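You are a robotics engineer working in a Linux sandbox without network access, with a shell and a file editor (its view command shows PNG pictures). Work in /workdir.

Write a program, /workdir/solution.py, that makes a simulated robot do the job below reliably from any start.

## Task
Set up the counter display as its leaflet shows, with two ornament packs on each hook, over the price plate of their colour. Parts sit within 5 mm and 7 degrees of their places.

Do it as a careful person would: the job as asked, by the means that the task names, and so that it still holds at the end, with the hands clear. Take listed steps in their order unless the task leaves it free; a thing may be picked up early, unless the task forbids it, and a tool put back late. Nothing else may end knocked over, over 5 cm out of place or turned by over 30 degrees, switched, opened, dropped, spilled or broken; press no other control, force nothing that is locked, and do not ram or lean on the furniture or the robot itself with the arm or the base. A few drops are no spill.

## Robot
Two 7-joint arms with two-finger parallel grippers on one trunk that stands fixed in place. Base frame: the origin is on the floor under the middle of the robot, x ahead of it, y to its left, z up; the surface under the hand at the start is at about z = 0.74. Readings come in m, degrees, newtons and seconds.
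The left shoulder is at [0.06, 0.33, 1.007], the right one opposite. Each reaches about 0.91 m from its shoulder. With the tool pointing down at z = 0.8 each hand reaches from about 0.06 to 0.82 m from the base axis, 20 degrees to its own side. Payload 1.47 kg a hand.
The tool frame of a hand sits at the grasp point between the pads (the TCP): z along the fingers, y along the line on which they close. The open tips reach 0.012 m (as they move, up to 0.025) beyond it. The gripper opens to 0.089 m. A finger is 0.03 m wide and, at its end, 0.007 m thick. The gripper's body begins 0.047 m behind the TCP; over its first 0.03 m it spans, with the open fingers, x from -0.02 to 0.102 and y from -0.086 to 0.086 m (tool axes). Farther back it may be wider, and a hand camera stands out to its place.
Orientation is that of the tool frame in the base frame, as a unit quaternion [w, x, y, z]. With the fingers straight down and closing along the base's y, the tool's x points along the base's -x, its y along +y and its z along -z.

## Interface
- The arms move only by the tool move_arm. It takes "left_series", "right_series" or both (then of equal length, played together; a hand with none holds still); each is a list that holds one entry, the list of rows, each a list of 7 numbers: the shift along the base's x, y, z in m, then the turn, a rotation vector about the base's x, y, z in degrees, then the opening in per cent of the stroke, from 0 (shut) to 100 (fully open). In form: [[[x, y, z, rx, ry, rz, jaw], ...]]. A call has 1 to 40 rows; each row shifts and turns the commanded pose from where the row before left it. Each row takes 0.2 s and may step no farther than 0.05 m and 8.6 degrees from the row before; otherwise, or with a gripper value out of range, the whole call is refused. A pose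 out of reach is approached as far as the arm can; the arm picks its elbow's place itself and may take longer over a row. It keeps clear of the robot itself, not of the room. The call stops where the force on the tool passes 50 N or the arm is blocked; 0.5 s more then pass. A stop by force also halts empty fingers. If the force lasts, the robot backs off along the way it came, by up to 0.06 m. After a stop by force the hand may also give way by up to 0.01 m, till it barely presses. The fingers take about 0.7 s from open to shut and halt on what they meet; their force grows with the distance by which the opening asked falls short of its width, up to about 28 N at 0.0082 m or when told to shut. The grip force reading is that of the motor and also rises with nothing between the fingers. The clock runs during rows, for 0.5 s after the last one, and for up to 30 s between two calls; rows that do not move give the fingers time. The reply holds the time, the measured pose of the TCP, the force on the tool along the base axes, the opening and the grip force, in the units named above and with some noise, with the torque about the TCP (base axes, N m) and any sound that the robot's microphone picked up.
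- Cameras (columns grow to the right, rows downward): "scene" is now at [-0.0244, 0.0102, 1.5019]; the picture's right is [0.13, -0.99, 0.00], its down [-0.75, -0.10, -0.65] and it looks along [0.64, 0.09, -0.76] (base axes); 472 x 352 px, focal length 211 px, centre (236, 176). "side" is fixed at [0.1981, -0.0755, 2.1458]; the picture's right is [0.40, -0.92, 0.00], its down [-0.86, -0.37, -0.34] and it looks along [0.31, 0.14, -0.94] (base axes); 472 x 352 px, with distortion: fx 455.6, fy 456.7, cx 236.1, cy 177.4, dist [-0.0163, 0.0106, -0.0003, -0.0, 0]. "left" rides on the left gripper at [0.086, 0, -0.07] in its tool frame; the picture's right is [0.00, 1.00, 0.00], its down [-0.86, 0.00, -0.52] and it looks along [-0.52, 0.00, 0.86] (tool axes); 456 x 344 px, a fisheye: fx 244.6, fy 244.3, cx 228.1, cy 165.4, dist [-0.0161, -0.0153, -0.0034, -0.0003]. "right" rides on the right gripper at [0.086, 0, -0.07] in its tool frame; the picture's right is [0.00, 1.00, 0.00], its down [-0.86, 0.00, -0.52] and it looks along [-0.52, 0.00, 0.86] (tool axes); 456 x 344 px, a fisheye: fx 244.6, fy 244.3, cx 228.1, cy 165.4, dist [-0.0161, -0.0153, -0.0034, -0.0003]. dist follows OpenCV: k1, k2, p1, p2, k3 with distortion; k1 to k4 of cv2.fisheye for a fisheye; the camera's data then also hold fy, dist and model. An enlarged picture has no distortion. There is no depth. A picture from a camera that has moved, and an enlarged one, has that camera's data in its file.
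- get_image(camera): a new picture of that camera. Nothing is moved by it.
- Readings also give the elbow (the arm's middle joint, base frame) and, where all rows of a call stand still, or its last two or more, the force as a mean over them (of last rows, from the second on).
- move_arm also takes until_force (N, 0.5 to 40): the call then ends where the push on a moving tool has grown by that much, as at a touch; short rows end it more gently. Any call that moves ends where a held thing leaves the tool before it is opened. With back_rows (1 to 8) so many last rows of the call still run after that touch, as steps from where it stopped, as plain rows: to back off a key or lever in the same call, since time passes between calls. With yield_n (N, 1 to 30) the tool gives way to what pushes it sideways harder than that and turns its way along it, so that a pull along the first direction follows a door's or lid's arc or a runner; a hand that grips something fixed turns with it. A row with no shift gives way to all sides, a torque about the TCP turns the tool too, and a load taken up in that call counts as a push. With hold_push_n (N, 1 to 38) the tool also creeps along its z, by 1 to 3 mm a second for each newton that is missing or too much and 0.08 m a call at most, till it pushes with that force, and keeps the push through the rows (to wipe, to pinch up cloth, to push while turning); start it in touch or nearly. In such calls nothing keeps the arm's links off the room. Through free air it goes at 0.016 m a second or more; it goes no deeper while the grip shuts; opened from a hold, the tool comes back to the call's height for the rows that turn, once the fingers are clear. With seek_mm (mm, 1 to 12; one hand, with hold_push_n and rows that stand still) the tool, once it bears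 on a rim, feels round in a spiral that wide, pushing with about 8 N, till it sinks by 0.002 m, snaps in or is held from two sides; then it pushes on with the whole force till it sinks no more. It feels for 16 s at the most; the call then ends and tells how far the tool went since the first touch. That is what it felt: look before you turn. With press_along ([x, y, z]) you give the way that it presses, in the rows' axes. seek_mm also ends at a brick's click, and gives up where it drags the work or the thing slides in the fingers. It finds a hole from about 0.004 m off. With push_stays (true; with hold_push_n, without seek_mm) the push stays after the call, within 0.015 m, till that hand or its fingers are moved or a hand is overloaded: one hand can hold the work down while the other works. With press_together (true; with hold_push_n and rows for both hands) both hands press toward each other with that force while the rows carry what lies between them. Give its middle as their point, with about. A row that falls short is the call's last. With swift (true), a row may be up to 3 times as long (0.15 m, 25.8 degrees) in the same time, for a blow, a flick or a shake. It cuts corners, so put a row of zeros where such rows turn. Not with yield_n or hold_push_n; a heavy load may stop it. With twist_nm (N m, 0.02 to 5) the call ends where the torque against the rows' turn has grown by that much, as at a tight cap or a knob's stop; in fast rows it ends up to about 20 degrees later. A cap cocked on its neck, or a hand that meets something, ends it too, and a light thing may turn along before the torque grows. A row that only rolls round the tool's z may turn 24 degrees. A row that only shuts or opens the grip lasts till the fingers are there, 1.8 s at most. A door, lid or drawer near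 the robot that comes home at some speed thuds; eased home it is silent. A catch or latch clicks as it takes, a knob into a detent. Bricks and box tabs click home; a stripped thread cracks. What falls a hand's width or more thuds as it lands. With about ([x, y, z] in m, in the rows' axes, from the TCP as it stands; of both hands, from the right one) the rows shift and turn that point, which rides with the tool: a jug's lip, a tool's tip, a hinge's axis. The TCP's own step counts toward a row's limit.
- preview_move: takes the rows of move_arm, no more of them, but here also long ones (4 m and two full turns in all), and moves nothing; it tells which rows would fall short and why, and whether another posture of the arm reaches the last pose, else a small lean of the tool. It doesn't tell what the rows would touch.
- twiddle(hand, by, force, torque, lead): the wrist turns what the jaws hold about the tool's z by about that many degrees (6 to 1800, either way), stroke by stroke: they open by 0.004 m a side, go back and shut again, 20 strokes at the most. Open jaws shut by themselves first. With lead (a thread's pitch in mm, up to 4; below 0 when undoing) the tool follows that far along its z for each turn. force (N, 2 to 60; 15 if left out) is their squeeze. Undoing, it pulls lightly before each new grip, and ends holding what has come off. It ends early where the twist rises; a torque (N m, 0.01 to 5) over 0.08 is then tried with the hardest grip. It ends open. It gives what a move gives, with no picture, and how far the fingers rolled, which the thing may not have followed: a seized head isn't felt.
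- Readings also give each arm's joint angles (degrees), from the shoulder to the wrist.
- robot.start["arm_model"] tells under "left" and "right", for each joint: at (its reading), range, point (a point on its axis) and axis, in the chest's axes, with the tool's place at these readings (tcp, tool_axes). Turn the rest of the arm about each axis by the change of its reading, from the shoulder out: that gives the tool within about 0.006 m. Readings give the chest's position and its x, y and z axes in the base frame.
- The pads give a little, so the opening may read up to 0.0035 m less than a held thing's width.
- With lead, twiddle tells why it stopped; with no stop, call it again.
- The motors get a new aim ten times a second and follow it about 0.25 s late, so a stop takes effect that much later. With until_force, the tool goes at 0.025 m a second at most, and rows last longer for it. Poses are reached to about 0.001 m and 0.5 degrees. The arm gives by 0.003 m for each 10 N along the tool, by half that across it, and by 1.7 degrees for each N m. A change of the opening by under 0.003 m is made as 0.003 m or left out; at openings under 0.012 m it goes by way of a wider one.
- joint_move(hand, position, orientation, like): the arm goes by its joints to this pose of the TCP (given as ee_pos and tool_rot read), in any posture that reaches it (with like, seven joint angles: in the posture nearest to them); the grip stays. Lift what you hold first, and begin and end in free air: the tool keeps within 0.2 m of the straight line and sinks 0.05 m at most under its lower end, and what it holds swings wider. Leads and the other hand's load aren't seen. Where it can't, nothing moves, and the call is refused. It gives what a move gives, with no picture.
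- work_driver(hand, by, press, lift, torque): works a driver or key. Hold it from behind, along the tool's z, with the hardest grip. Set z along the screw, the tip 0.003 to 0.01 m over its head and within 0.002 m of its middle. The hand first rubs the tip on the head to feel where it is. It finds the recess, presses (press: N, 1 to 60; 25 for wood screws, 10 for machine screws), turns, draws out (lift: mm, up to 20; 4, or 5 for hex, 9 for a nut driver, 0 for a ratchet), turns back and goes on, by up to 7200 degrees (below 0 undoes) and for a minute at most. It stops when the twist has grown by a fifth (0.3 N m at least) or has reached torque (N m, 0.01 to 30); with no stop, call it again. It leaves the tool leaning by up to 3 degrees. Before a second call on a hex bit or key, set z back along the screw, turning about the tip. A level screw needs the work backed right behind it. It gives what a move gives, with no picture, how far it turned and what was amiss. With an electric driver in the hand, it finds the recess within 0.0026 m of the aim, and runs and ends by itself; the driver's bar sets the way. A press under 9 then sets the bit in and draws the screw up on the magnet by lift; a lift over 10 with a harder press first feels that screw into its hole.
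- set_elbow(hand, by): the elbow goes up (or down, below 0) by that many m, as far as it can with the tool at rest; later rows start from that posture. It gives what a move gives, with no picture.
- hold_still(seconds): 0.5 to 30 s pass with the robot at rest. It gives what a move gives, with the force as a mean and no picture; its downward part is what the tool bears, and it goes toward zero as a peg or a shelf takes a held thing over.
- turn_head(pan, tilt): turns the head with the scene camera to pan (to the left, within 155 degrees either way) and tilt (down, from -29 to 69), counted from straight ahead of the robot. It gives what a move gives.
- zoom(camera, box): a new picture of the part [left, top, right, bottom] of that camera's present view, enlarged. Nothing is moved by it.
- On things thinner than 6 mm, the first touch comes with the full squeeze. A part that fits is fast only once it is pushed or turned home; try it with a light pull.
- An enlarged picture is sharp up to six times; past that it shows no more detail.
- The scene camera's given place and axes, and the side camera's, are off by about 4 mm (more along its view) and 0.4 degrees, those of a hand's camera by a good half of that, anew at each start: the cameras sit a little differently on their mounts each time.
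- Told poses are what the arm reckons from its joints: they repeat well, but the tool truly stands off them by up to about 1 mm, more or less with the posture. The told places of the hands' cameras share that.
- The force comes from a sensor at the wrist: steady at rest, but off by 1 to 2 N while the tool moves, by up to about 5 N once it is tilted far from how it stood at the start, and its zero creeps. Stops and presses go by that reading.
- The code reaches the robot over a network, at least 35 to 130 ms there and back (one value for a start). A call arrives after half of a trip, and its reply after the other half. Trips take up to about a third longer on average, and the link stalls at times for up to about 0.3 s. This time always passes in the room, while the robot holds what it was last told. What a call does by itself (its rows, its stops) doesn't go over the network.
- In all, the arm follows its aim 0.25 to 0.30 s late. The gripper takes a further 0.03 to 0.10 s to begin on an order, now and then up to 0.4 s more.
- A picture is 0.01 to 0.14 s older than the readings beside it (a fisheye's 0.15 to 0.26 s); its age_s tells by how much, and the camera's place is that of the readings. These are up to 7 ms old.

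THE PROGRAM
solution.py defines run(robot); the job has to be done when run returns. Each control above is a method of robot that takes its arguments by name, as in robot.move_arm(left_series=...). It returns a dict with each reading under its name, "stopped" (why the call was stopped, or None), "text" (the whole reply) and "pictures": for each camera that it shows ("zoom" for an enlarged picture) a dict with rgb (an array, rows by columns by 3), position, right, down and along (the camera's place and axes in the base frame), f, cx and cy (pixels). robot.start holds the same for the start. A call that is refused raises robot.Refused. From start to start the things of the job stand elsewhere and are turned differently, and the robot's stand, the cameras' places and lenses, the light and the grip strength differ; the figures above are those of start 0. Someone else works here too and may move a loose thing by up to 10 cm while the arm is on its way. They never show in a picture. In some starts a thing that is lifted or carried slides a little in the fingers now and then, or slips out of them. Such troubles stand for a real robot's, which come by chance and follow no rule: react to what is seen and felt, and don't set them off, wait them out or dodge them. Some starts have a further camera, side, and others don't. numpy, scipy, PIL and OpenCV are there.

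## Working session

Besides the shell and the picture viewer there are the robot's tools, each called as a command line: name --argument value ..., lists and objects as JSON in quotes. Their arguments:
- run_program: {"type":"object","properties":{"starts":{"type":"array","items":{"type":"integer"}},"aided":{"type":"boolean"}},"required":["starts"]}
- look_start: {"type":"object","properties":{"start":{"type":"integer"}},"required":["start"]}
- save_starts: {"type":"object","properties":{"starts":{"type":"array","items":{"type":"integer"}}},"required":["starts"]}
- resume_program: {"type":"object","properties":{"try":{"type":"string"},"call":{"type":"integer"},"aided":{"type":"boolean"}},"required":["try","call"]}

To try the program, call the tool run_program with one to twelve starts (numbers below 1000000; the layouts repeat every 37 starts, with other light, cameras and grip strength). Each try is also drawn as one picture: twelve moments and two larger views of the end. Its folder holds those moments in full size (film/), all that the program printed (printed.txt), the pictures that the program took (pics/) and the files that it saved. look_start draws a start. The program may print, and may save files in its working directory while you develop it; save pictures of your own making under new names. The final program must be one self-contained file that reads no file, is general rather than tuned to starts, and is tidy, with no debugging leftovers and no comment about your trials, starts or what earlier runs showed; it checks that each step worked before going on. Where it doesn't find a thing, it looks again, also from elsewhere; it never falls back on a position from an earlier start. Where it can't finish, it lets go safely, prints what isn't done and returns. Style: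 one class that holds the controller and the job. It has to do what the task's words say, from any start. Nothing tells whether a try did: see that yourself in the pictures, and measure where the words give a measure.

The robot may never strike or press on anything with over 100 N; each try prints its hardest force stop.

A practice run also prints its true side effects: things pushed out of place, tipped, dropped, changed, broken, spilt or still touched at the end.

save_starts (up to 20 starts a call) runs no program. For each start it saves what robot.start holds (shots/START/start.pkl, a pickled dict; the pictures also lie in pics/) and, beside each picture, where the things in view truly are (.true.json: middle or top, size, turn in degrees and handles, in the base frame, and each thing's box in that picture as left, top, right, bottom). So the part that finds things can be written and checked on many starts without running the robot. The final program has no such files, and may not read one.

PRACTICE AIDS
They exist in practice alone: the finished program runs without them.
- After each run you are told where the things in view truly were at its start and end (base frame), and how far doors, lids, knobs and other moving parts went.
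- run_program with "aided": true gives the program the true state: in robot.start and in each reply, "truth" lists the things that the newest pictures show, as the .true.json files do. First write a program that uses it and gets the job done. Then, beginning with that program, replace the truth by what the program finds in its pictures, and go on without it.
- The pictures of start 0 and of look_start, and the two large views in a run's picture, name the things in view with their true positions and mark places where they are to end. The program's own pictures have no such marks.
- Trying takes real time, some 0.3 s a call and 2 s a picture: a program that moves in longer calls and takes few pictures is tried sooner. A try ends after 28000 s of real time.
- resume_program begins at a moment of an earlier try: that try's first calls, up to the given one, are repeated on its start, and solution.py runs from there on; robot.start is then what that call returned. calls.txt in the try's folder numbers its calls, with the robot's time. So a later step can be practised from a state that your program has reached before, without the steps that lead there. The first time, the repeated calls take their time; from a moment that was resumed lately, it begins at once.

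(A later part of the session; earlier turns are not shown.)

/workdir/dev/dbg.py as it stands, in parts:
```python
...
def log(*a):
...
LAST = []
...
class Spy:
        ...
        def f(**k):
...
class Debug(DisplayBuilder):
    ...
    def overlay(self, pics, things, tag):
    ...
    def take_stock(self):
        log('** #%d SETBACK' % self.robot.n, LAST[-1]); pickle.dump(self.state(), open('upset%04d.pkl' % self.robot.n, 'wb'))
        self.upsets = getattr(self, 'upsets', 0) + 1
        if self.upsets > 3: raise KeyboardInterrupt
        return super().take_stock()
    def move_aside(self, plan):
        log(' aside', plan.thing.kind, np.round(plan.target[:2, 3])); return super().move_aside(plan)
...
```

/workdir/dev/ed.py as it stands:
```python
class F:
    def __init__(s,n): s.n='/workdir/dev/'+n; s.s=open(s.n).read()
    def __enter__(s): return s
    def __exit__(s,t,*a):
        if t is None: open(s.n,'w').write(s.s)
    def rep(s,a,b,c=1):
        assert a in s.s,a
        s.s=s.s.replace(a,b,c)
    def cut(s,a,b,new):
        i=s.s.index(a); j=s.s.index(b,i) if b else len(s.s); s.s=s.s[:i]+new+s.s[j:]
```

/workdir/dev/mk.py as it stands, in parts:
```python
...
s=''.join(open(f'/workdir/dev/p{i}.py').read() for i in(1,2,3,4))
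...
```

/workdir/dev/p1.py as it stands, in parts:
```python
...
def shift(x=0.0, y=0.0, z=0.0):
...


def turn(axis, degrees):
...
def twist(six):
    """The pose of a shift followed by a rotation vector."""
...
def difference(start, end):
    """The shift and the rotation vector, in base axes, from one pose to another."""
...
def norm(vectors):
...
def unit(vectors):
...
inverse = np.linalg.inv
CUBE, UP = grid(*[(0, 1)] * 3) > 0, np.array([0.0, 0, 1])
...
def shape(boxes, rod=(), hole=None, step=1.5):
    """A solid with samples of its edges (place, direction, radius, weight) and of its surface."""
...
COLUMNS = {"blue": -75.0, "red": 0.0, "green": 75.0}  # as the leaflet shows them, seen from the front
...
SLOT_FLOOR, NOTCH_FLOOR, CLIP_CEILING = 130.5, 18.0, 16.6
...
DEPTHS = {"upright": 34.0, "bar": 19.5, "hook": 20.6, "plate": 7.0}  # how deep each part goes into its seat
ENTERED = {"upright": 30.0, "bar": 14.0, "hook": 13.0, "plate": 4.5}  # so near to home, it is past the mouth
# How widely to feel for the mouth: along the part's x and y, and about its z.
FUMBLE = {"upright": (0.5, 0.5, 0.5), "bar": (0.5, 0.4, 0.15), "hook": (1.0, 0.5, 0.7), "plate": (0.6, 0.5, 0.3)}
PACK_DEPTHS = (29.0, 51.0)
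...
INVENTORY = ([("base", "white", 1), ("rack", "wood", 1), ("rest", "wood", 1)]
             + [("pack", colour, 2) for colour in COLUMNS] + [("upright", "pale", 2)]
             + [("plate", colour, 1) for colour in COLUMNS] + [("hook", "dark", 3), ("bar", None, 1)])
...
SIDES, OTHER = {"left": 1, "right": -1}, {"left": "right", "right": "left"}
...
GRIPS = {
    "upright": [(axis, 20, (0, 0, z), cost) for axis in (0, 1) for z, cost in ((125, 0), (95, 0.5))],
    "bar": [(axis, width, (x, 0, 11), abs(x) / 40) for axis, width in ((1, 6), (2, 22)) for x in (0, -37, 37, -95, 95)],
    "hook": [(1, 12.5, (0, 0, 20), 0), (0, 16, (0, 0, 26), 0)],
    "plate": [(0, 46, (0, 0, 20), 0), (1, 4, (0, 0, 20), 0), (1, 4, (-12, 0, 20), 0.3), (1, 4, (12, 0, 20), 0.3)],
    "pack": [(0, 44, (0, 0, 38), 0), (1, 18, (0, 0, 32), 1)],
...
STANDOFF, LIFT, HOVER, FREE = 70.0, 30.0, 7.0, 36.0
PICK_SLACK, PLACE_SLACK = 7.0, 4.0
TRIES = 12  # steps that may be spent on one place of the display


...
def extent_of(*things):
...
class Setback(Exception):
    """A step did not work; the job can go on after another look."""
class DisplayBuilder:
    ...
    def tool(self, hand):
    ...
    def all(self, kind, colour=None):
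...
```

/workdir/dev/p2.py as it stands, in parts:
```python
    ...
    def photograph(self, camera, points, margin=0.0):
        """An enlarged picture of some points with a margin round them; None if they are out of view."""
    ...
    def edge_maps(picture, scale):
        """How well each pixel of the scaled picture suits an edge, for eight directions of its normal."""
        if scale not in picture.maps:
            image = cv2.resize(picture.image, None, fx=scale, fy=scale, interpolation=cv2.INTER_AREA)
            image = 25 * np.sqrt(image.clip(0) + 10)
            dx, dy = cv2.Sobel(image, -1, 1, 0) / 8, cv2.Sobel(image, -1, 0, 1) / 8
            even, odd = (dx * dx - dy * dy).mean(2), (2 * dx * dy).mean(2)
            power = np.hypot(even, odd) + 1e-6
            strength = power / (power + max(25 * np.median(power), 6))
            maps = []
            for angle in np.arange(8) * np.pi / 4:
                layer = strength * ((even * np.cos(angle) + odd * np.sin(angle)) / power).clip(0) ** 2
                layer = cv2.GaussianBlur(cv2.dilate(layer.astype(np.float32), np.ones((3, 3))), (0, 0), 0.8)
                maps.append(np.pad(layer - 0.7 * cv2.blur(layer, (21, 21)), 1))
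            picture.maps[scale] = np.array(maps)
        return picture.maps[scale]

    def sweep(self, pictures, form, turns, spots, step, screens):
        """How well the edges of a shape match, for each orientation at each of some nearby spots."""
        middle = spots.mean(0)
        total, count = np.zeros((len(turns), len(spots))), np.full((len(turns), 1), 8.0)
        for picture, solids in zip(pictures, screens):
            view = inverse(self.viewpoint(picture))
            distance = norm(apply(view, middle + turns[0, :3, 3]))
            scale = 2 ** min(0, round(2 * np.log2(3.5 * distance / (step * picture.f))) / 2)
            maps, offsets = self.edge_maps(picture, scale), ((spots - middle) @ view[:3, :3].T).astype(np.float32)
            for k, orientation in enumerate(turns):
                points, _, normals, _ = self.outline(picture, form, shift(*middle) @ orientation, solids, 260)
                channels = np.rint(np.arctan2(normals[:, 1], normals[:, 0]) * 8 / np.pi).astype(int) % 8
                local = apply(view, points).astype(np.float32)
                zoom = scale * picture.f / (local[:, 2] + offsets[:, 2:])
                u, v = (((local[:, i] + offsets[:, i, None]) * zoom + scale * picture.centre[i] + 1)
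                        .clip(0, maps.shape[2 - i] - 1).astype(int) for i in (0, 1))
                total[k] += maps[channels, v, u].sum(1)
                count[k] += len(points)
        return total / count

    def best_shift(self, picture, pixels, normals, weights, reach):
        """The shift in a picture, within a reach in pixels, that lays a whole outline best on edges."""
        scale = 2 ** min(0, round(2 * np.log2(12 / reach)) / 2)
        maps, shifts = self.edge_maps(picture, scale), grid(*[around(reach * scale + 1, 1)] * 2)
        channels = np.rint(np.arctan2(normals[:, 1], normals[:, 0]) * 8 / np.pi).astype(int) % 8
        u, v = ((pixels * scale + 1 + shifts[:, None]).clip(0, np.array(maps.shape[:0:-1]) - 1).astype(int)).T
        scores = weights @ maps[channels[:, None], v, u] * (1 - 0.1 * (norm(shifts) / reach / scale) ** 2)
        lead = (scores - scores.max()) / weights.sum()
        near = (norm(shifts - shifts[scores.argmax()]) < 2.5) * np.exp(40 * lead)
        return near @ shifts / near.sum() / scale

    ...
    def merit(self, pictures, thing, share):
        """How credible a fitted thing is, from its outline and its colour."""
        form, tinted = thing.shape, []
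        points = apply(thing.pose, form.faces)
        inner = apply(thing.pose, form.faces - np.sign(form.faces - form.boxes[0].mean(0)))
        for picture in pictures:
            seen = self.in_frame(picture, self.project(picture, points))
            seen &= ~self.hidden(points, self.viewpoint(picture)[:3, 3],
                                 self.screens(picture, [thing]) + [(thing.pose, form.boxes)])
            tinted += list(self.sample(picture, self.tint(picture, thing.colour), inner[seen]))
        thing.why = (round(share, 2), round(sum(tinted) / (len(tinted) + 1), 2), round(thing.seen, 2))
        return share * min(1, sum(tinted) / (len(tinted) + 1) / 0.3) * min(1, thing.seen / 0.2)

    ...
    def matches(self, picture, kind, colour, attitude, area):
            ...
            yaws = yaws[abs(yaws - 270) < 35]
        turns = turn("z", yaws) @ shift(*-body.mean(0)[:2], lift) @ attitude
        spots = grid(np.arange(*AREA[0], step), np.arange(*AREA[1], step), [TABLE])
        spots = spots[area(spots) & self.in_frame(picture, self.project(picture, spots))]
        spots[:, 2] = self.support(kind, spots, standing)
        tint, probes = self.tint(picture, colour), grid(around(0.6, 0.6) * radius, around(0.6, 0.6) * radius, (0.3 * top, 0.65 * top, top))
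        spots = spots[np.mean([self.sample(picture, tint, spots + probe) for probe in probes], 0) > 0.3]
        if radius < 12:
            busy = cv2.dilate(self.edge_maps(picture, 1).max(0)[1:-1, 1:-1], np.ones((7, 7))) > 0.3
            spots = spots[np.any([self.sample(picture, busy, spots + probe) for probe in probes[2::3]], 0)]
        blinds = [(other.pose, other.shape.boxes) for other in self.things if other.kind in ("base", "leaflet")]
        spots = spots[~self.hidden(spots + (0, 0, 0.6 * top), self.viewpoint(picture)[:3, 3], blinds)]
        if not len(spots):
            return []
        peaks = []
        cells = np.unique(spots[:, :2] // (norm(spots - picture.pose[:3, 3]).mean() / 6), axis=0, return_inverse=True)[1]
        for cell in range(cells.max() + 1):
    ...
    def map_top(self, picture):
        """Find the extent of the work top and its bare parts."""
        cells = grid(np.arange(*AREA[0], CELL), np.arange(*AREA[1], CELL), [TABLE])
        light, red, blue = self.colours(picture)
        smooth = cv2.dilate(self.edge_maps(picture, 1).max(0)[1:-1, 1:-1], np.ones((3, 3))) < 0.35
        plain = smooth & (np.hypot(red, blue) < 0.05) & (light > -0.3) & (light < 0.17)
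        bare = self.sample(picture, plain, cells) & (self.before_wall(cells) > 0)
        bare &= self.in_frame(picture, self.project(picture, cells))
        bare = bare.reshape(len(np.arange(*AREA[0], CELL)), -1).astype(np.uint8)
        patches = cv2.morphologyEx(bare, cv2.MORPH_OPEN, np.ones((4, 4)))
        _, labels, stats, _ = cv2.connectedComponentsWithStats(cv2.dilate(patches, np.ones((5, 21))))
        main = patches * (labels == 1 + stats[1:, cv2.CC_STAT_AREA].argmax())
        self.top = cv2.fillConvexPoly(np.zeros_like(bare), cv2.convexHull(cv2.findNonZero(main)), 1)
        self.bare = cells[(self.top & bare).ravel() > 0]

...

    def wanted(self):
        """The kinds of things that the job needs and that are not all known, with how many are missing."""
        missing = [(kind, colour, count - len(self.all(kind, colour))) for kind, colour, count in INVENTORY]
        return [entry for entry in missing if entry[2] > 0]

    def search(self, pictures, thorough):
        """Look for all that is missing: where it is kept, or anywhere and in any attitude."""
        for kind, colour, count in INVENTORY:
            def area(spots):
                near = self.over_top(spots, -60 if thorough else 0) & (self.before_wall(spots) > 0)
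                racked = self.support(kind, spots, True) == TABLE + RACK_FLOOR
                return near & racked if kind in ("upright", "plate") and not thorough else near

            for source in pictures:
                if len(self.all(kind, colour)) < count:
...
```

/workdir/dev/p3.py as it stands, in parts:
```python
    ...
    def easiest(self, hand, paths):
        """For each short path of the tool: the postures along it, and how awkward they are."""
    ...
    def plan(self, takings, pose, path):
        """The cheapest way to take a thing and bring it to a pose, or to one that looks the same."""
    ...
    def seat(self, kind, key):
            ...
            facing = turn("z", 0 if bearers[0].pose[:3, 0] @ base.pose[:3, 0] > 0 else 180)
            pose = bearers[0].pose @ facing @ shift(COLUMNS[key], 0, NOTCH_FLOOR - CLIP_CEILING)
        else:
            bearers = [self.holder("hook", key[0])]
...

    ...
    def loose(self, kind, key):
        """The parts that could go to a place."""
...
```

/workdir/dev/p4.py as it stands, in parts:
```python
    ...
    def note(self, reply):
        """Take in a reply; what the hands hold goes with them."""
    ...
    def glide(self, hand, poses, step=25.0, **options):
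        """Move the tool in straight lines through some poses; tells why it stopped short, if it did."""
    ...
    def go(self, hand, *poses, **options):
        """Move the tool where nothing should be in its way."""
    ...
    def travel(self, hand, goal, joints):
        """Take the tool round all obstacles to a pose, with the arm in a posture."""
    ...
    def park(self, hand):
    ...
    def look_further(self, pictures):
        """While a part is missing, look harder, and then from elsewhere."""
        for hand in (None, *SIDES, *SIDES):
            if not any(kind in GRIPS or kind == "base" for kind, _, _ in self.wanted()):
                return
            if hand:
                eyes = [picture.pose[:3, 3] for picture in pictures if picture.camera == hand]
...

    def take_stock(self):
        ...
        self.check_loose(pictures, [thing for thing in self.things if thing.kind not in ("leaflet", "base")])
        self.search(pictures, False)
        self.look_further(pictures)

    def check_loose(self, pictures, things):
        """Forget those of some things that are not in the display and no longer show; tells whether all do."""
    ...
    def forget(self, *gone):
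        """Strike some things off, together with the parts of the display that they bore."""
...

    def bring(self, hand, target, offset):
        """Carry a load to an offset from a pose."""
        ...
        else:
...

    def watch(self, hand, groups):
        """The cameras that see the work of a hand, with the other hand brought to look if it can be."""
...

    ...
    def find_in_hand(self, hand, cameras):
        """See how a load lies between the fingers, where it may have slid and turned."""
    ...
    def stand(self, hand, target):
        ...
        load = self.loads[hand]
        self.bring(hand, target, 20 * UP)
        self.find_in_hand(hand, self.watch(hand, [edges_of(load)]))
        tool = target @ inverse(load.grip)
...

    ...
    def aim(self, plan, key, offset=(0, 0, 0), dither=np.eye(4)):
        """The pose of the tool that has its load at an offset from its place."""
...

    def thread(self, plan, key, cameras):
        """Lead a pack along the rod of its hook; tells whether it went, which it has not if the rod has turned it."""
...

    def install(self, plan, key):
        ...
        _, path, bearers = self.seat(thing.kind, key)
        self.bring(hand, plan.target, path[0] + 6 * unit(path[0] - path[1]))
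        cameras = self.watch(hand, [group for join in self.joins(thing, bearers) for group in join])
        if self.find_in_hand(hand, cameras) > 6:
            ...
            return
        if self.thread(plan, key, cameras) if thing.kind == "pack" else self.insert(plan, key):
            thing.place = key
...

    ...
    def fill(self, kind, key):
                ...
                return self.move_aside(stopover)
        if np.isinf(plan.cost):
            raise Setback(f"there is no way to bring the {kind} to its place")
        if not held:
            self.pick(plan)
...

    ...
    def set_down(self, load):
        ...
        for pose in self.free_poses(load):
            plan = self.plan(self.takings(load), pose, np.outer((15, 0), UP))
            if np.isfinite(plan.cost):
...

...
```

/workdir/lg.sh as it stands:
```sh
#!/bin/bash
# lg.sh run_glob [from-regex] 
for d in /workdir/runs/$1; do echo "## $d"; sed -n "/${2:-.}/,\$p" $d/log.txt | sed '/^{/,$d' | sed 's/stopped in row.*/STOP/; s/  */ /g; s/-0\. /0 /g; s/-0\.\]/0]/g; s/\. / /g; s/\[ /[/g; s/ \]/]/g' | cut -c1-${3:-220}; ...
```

```bash
cd /workdir/dev; cp -r . ../dev_bak19 2>/dev/null; cat > ex1.py <<'E'
def ft(s,h): return 'F',np.round(s.reading[h+'_contact_force'],1),'T',np.round(s.reading[h+'_ft_torque'],2)
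def insert(self, plan, key):
    hand, kind, home = plan.hand, plan.thing.kind, self.aim(plan, key)[2, 3]
    depth = DEPTHS[kind]; tool=self.aim(plan,key)
    def st(tag):
        self.note(self.robot.hold_still(seconds=0.5)); log(tag,'d',np.round(difference(tool,self.tool(hand)),2),*ft(self,hand))
    self.go(hand, shift(z=depth + 3) @ tool, step=3, until_force=5); st('free')
    self.aims[hand] = self.tool(hand)
    heights = [*np.arange(depth + 2.4, max(ENTERED[kind], depth - 7), -0.6), -1.5]
    self.glide(hand, shift(z=np.array(heights)) @ tool, step=1.5, until_force=1.5); st('touch')
    self.glide(hand, [shift(z=-2) @ tool], step=1.0, until_force=7); st('push')
    self.overlay([self.photograph(c, extent_of(plan.thing), 20) for c in ('left','right')],[plan.thing],'search')
    r=self.robot.move_arm(**{hand+'_series':[[[0,0,0,0,0,0,0]]*12]},hold_push_n=5,yield_n=1,press_along=[0,0,-1]); self.note(r); log(r['text'][:400]); st('yield')
    self.aims[hand] = self.tool(hand)
    if self.tool(hand)[2,3]-home>1:
        P=plan.thing.pose; now=self.tool(hand)
        poses=[P@twist(six)@inverse(P)@now for six in self.chance.normal(0,(.5,.5,0,1.4,1.4,1.4),(16,6))]+[now]
        self.glide(hand,poses,hold_push_n=5,press_along=[0,0,-1]); self.aims[hand]=self.tool(hand); st('rock')
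    self.overlay([self.photograph(c, extent_of(plan.thing), 20) for c in ('left','right')],[plan.thing],'search')
    return True
Debug.insert=insert
E
python3 mk.py v=1 "stop=('hook','green')" resume=/workdir/runs/019_start58/state0282.pkl extra=ex1.py; sed -n 280,284p ../runs/019_start58/calls.txt; sed -n 80,92p ../runs/019_start58/calls.txt
```

```text
1818 lines
280 453.1 s move_arm
281 455.3 s move_arm
282 457.3 s move_arm
283 458.1 s move_arm
284 458.1 s zoom
80 113.5 s move_arm
81 116.4 s joint_move
82 118.5 s joint_move
83 120.7 s joint_move
84 120.7 s zoom
85 120.8 s zoom
86 124.6 s move_arm
87 125.8 s move_arm
88 128.2 s move_arm
89 129.9 s move_arm
90 131.9 s joint_move
91 134.6 s joint_move
92 136.7 s joint_move
```

resume_program --try "019_start58" --call 282

```text
start 58: the program ran to its end; ended at 491 s after 31 calls; force stops 0; side effects: none; picture: runs/020_start58/film.png
truly, at the start (base frame, m): display base middle [0.635, 0.026, 0.763], turned 93.0 degrees; slotted upright middle [0.731, 0.29, 0.82], turned -90.0 degrees; slotted upright middle [0.732, 0.22, 0.82], turned 90.0 degrees; notched crossbar middle [0.666, -0.206, 0.751], turned -179.0 degrees; bar hook middle [0.623, 0.391, 0.755], turned -165.0 degrees; snowflake ornament pack middle [0.444, -0.163, 0.778], turned 0.0 degrees; snowflake ornament pack middle [0.809, -0.269, 0.778], turned 4.0 degrees; price plate middle [0.647, 0.255, 0.76], turned -90.0 degrees; bar hook middle [0.524, 0.297, 0.755], turned 131.0 degrees; penguin ornament pack middle [0.434, -0.293, 0.778], turned 42.0 degrees; penguin ornament pack middle [0.522, -0.248, 0.778], turned 162.0 degrees; price plate middle [0.687, 0.255, 0.76], turned -90.0 degrees; bar hook middle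 [0.675, 0.376, 0.755], turned -178.0 degrees; star ornament pack middle [0.654, -0.268, 0.778], turned 100.0 degrees; star ornament pack middle [0.7, -0.161, 0.778], turned 174.0 degrees; price plate middle [0.607, 0.255, 0.76], turned -90.0 degrees
truly, at the end (base frame, m): display base middle [0.635, 0.026, 0.763], turned 93.0 degrees; slotted upright middle [0.602, -0.105, 0.827], turned 93.0 degrees; slotted upright middle [0.588, 0.151, 0.827], turned -87.0 degrees; notched crossbar middle [0.596, 0.023, 0.893], turned -87.0 degrees; bar hook middle [0.634, -0.05, 0.898], turned 93.0 degrees; snowflake ornament pack middle [0.444, -0.163, 0.778], turned 0.0 degrees; snowflake ornament pack middle [0.809, -0.269, 0.778], turned 4.0 degrees; price plate middle [0.647, 0.255, 0.76], turned -90.0 degrees; bar hook middle [0.63, 0.024, 0.898], turned 93.0 degrees; penguin ornament pack middle [0.434, -0.293, 0.778], turned 42.0 degrees; penguin ornament pack middle [0.522, -0.248, 0.778], turned 162.0 degrees; price plate middle [0.687, 0.255, 0.76], turned -90.0 degrees; bar hook middle [0.675, 0.376, 0.755], turned -178.0 degrees; star ornament pack middle [0.654, -0.268, 0.778], turned 100.0 degrees; star ornament pack middle [0.7, -0.161, 0.778], turned 174.0 degrees; price plate middle [0.607, 0.255, 0.76], turned -90.0 degrees
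END #313 pics 12 t491 cpu9 real76
```

```bash
cd /workdir; ./lg.sh 020_start58 . 420 | sed 's/; base.*wob/wob/'; ls runs/020_start58/o*; python3 ov.py 20_58 1 $(ls runs/020_start58/o*search* | sed 's/.*\/o0*//; s/_.*//')
```

```text
## /workdir/runs/020_start58
== #285 t457 cpu3 real5 hook red
 #286 glide l err [-0.44 0.81 -0.51 0.03 -0.07 0.3] F [-0.2, 0.0, -0.3] 
 fit o29 hook 0.77/0.69 [0.4 -0.3 -1.5 -0.2 -0.2 0.3] wob [1.3 1]
 #289 glide l err [-0.64 1.01 -0.31 0.03 -0.07 0.3] F [-0.1, 0.0, 0.1] 
 fit o30 hook 0.82/1.25 [-0.2 0.2 0.3 0.1 -0.2 0.1] ; bar 0.87/1.22 [-0.9 -1.5 -0.5 -4.2 0 0.2] wob [1 1.6 0.8 3.3]
 #295 glide l err [0.39 0.55 -0.28 0.12 0.31 0.34] F [-0.1, 0.1, -0.1] 
free d [0.29 0.65 23.52 0.12 0.31 0.34] F [-0.2 0.1 0] T [-0.02 -0.02 0.01]
 #297 glide l err [-0.41 -0.35 12.32 0.23 -0.26 -0.06] F [-0.2, 0.1, -0.2] STOP
touch d [-0.21 -0.35 10.92 0.07 -0.26 -0.07] F [-0.5 0.2 -0.8] T [-0.04 -0.01 0.04]
 #299 glide l err [-0.01 -0.65 11.92 -0.27 -0.11 0.16] F [-0.4, 0.1, 0.5] STOP
push d [-0.11 -0.65 9.92 -0.27 -0.11 0.16] F [-0.2 0.1 0.2] T [-0.01 0.06 0.03]
time_s: 479.2
left_ee_pos: [0.5928, 0.0201, 0.9292]
left_tool_rot: [-0.024, 0.724, -0.689, 0.039]
left_contact_force: [-0.9, 0.2, 4.9]
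left_mean force: [-0.92, 0.38, 4.48]
left_ft_torque: [-0.06, 0.04, 0.07]
left_opening: 0.0124
left_gripper_force: 22.4
left_joint angles: [28.5, 26.3, 2.8, 89.3, -3.5, 59.5, -54.6]
left_elbow: [0.2141, 0.243, 1.2461]
right_ee_pos: [0.4255, -0.0238, 1.024]
right_too
yield d [-0.41 -0.35 9.22 -0.51 -0.35 0.23] F [-0.8 0 4.8] T [-0.04 0.05 0.08]
 #305 glide l err [-0.2 -0.2 -8.3 0.25 0.25 -0.32] F [-0.2, 0.2, 4.4] out of reach
rock d [-0.61 -0.55 0.92 -0.26 -0.11 -0.08] F [-0.2 0 4.4] T [0.04 0.04 0.05]
 #309 glide l err [0 0 0 0 0 0.] F [-0.4, 0.2, 4.3] 
 #310 grip l 20.5 20.8 0.0
 #311 glide l err [0.16 0.84 -3.34 0 0.16 0] F [0.0, 0.3, 0.0] 
 fit o33 hook 0.67/1.11 [-0.1 -0.5 -0.6 3.3 0 0.3] ; bar 0.89/0.40 [-0.3 -0.5 0 -0.1 0 -0.2] wob [1.3 1.1]
 misfit [('ho', 0.7, 3.4)] True
== #313 t491 cpu9 real76 hook green
END #313 pics 12 t491 cpu9 real76
runs/020_start58/o029_hook.jpg
runs/020_start58/o030_hook.jpg
runs/020_start58/o031_search.jpg
runs/020_start58/o032_search.jpg
runs/020_start58/o033_hook.jpg
```

View /workdir/v/a.png

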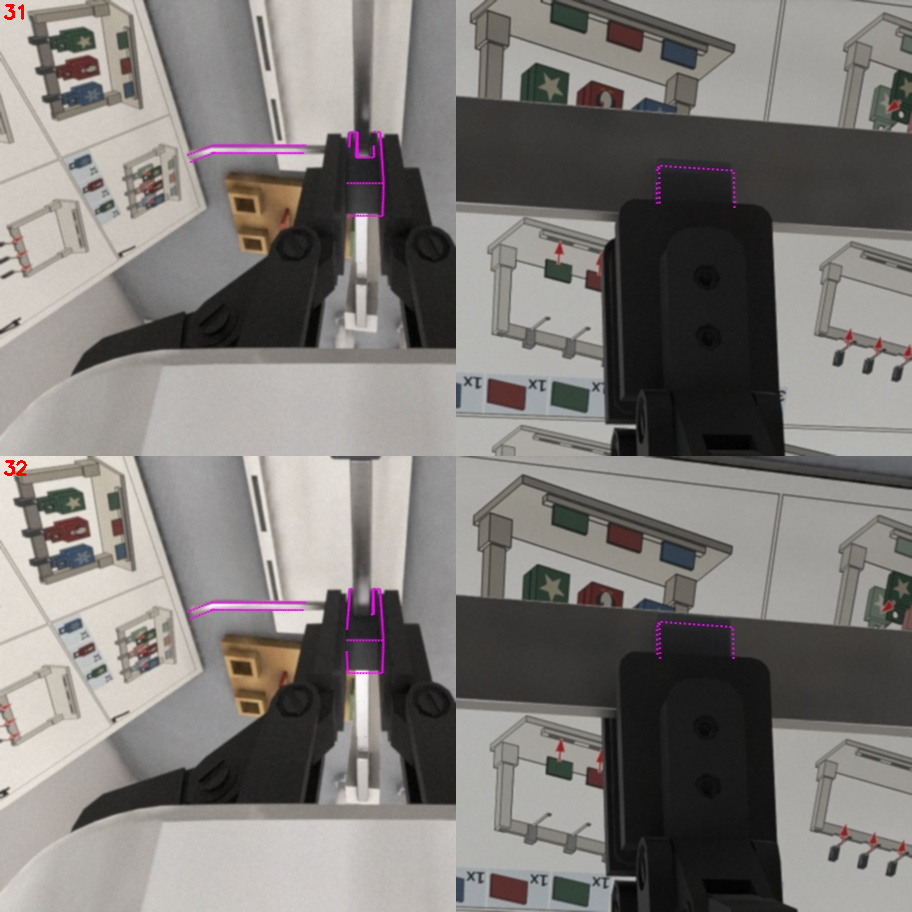

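```bash
cd /workdir/dev; cat > t2.py <<'E'
from ed import F
with F('p2.py') as f:
    f.rep("maps.append(np.pad(layer - 0.7 * cv2.blur(layer, (21, 21)), 1))","maps.append(np.pad(100 * (layer - 0.7 * cv2.blur(layer, (21, 21))), 1).round().astype(np.int8))")
    f.rep('"""How well each pixel of the scaled picture suits an edge, for eight directions of its normal."""','"""How well each pixel of the scaled picture suits an edge, in per cent, for eight directions of its normal."""')
    f.rep("        return total / count\n","        return total / count / 100\n")
    f.rep("near = (norm(shifts - shifts[scores.argmax()]) < 2.5) * np.exp(40 * lead)","near = (norm(shifts - shifts[scores.argmax()]) < 2.5) * np.exp(0.4 * lead)")
    f.rep("busy = cv2.dilate(self.edge_maps(picture, 1).max(0)[1:-1, 1:-1], np.ones((7, 7))) > 0.3","busy = self.busy(picture, 30, 7)")
    f.rep("        smooth = cv2.dilate(self.edge_maps(picture, 1).max(0)[1:-1, 1:-1], np.ones((3, 3))) < 0.35\n        plain = smooth & (","        plain = ~self.busy(picture, 35, 3) & (")
    f.rep("    def sweep(self,",'''    def busy(self, picture, level, width):
        """Where a picture has an edge nearby."""
        edges = self.edge_maps(picture, 1).max(0)[1:-1, 1:-1] > level
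        return cv2.dilate(edges.astype(np.uint8), np.ones((width, width))) > 0

    def sweep(self,''')
    f.rep("min(1, thing.seen / 0.2)","min(1, thing.seen / 0.6)")
with F('p3.py') as f:
    f.rep("""            pose = bearers[0].pose @ facing @ shift(COLUMNS[key], 0, NOTCH_FLOOR - CLIP_CEILING)
""","""            notch = bearers[0].pose @ facing @ shift(COLUMNS[key], 0, NOTCH_FLOOR)
            pose = notch @ turn("x", -np.degrees(notch[2, 1]) / 2) @ shift(z=-CLIP_CEILING)  # a leaning bar gives way
""")
with F('p4.py') as f:
    f.cut("    def bring(self","    def watch(self",'''    def bring(self, hand, target, path):
        """Carry a load to just before a path that leads to a pose; tells whether that is within reach."""
        tool = target @ inverse(self.loads[hand].grip)
        joints, cost = self.easiest(hand, np.array([[tool, shift(*path[0]) @ tool, tool @ shift(z=-STANDOFF)]]))
        if np.isinf(cost[0]):
            return False
        goal = shift(*path[0] + 6 * unit(path[0] - path[1])) @ tool
        if norm(difference(self.tool(hand), goal)) > 25:
            self.park(OTHER[hand])
            self.travel(hand, goal, joints[0, 1])
        else:
            self.go(hand, goal, step=4, until_force=5)
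        return True

''')
    f.rep("        self.bring(hand, target, 20 * UP)\n","        if not self.bring(hand, target, DESCENT):\n            return\n")
    f.rep("        self.bring(hand, plan.target, path[0] + 6 * unit(path[0] - path[1]))\n","        if not self.bring(hand, plan.target, path):\n            return\n")
    f.rep("np.outer((15, 0), UP)","DESCENT")
    f.cut("    def insert(self","    def thread(self",'''    def insert(self, plan, key, cameras):
        """Feel for the mouth of a seat, in a spiral round where it was seen; tells whether the load went home."""
        hand, kind, home = plan.hand, plan.thing.kind, self.aim(plan, key)[2, 3]
        depth, phase = DEPTHS[kind], self.chance.uniform(0, 2 * np.pi)
        for attempt in range(PROBES):
            angle = phase + 2.4 * attempt
            x, y, yaw = np.sqrt(attempt) * np.array([np.cos(angle), np.sin(angle), np.sin(3 * angle)]) * FUMBLE[kind]
            tool = self.aim(plan, key, dither=shift(x, y) @ turn("z", yaw))
            self.go(hand, shift(z=depth + 3) @ tool, step=3, until_force=5)
            self.aims[hand] = self.tool(hand)
            heights = [*np.arange(depth + 2.4, max(ENTERED[kind], depth - 7), -0.6), -1.5]
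            self.glide(hand, shift(z=np.array(heights)) @ tool, step=1.5, until_force=1.5)
            entered = self.tool(hand)[2, 3] - home < ENTERED[kind]
            if entered and self.push_home(hand, tool, cameras):
                return True
            height = depth + (2 * HOVER if entered or attempt == PROBES - 1 else 4.5)
            self.go(hand, shift(z=home + height - self.tool(hand)[2, 3]) @ self.tool(hand), step=4)
            if entered:
                break
        return False

    def push_home(self, hand, home, cameras):
        """Push a load down its seat until the tool is at a pose, and rock it if it binds; tells whether it went."""
        load = self.loads[hand]
        if self.tool(hand)[2, 3] > home[2, 3] + 1:
            self.glide(hand, [shift(z=-2) @ home], step=1.0, until_force=7)
        if self.tool(hand)[2, 3] < home[2, 3] + 2:
            return True
        for force in (5, 7, 9):
            spread = force / 5 * np.repeat((0.5, 60 / load.shape.radius), 3) * (1, 1, 0, 1, 1, 1)
            rocking = [load.pose @ twist(six) @ inverse(load.grip) for six in self.chance.normal(0, spread, (16, 6))]
            self.aims[hand] = self.tool(hand)
            self.glide(hand, [*rocking, self.tool(hand)], hold_push_n=force, press_along=[0, 0, -1])
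            self.aims[hand] = shift(z=-0.3 * force) @ self.tool(hand)
            if self.find_in_hand(hand, cameras) > 6:
                break
            if load.pose[2, 3] < (home @ load.grip)[2, 3] + 2:
                return True
        return False

''')
    f.rep("if self.thread(plan, key, cameras) if thing.kind == \"pack\" else self.insert(plan, key):","if (self.thread if thing.kind == \"pack\" else self.insert)(plan, key, cameras):")
    f.rep("""        self.search(pictures, False)
        self.look_further(pictures)

    def check_loose""","""        self.look_further(pictures)

    def check_loose""")
    f.rep("""            if not any(kind in GRIPS or kind == "base" for kind, _, _ in self.wanted()):
                return
""","""            if not any(kind in GRIPS or not hand for kind in self.wanted()):
                return
""")
    f.rep("""        if np.isinf(plan.cost):
            raise Setback(f"there is no way""","""        if np.isinf(plan.cost):
            self.forget(*[] if held else self.loose(kind, key))
            raise Setback(f"there is no way""")
with F('p2.py') as f:
    f.cut("    def wanted(self","    def search(self",'''    def wanted(self):
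        """The kinds of things of which not all are known."""
        return [kind for kind, colour, count in INVENTORY if len(self.all(kind, colour)) < count]

''')
with F('p3.py') as f:
    f.rep("np.outer((15, 0), UP)","DESCENT")
with F('p1.py') as f:
    f.rep('FUMBLE = {"upright": (0.5, 0.5, 0.5), "bar": (0.5, 0.4, 0.15), "hook": (1.0, 0.5, 0.7), "plate": (0.6, 0.5, 0.3)}','FUMBLE = {"upright": (0.35, 0.35, 0.2), "bar": (0.4, 0.35, 0.07), "hook": (0.7, 0.4, 0.3), "plate": (0.5, 0.4, 0.15)}\nPROBES = 10')
    f.rep("PICK_SLACK, PLACE_SLACK = 7.0, 4.0\n","PICK_SLACK, PLACE_SLACK = 7.0, 4.0\nDESCENT = np.outer((15, 0), UP)  # the way down onto the work top\n")
E
python3 t2.py; grep -n "edge_maps\|scores.max\|scores\b" p*.py | cut -c1-170; python3 t1.py
```

```text
p2.py:148:    def edge_maps(picture, scale):
p2.py:167:        edges = self.edge_maps(picture, 1).max(0)[1:-1, 1:-1] > level
p2.py:178:            maps, offsets = self.edge_maps(picture, scale), ((spots - middle) @ view[:3, :3].T).astype(np.float32)
p2.py:193:        maps, shifts = self.edge_maps(picture, scale), grid(*[around(reach * scale + 1, 1)] * 2)
p2.py:196:        scores = weights @ maps[channels[:, None], v, u] * (1 - 0.1 * (norm(shifts) / reach / scale) ** 2)
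p2.py:197:        lead = (scores - scores.max()) / weights.sum()
p2.py:198:        near = (norm(shifts - shifts[scores.argmax()]) < 2.5) * np.exp(0.4 * lead)
p2.py:299:        scores = self.sweep(pictures, thing.shape, turns, spots, step, [self.screens(p, [thing]) for p in pictures])
p2.py:300:        k, m = np.unravel_index(scores.argmax(), scores.shape)
p2.py:372:            scores = self.sweep([picture], form, turns, group, step, [()])
p2.py:373:            peaks += zip(scores.max(0), shift(*group.T) @ turns[scores.argmax(0)], group)
p2.py:390:        scores = sum(self.sweep([picture], form, turns, spots, 0.8, [self.screens(picture, [upright])]).max(1)
p2.py:392:        upright.pose = turns[np.argmax(scores)]
p4.py:266:        scores = self.sweep(pictures, load.shape, turns, moves @ tool[:3, :3].T, 2.5, screens)
p4.py:267:        k, m = np.unravel_index(scores.argmax(), scores.shape)
p4.py:268:        if scores.max() > 1.2 * scores[len(turns) // 2, norm(moves) < 3.5].max():
import 92 MB 0
[(951, 1350, 3), (860, 1350, 3), (860, 1350, 3), (860, 1350, 3), (860, 1350, 3)]
pics 185 MB 2
search 375 MB 21
{'colours': 14, 0.7071067811865476: 4, 1: 9, 'noise': 0}
{1: 8, 'noise': 0, 'colours': 13}
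{1: 8, 'noise': 0, 'colours': 13}
{'colours': 13, 1: 8, 'noise': 0}
{1: 8, 'noise': 0, 'colours': 13}
fit 376 MB 24
clutter 455 MB 24
```

```bash
cd /workdir/dev; cat > t2.py <<'E'
from ed import F
with F('dbg.py') as f:
    f.rep("if self.upsets > 3:","if self.upsets > 4:")
    f.rep("    def move_aside(self, plan):","""    def push_home(self, hand, home, cameras):
        n = self.robot.n; r = super().push_home(hand, home, cameras)
        if self.robot.n > n + 1: log('  ROCKED', self.robot.n - n, r, round(self.tool(hand)[2, 3] - home[2, 3], 1))
        return r
    def move_aside(self, plan):""")
    f.rep("log('** #%d SETBACK' % self.robot.n, LAST[-1]);","log('** #%d SETBACK' % self.robot.n, LAST[-1], np.round([self.tool(h)[:3, 3] for h in SIDES]).tolist());")
E
python3 t2.py; python3 mk.py
```

```text
1828 lines
```

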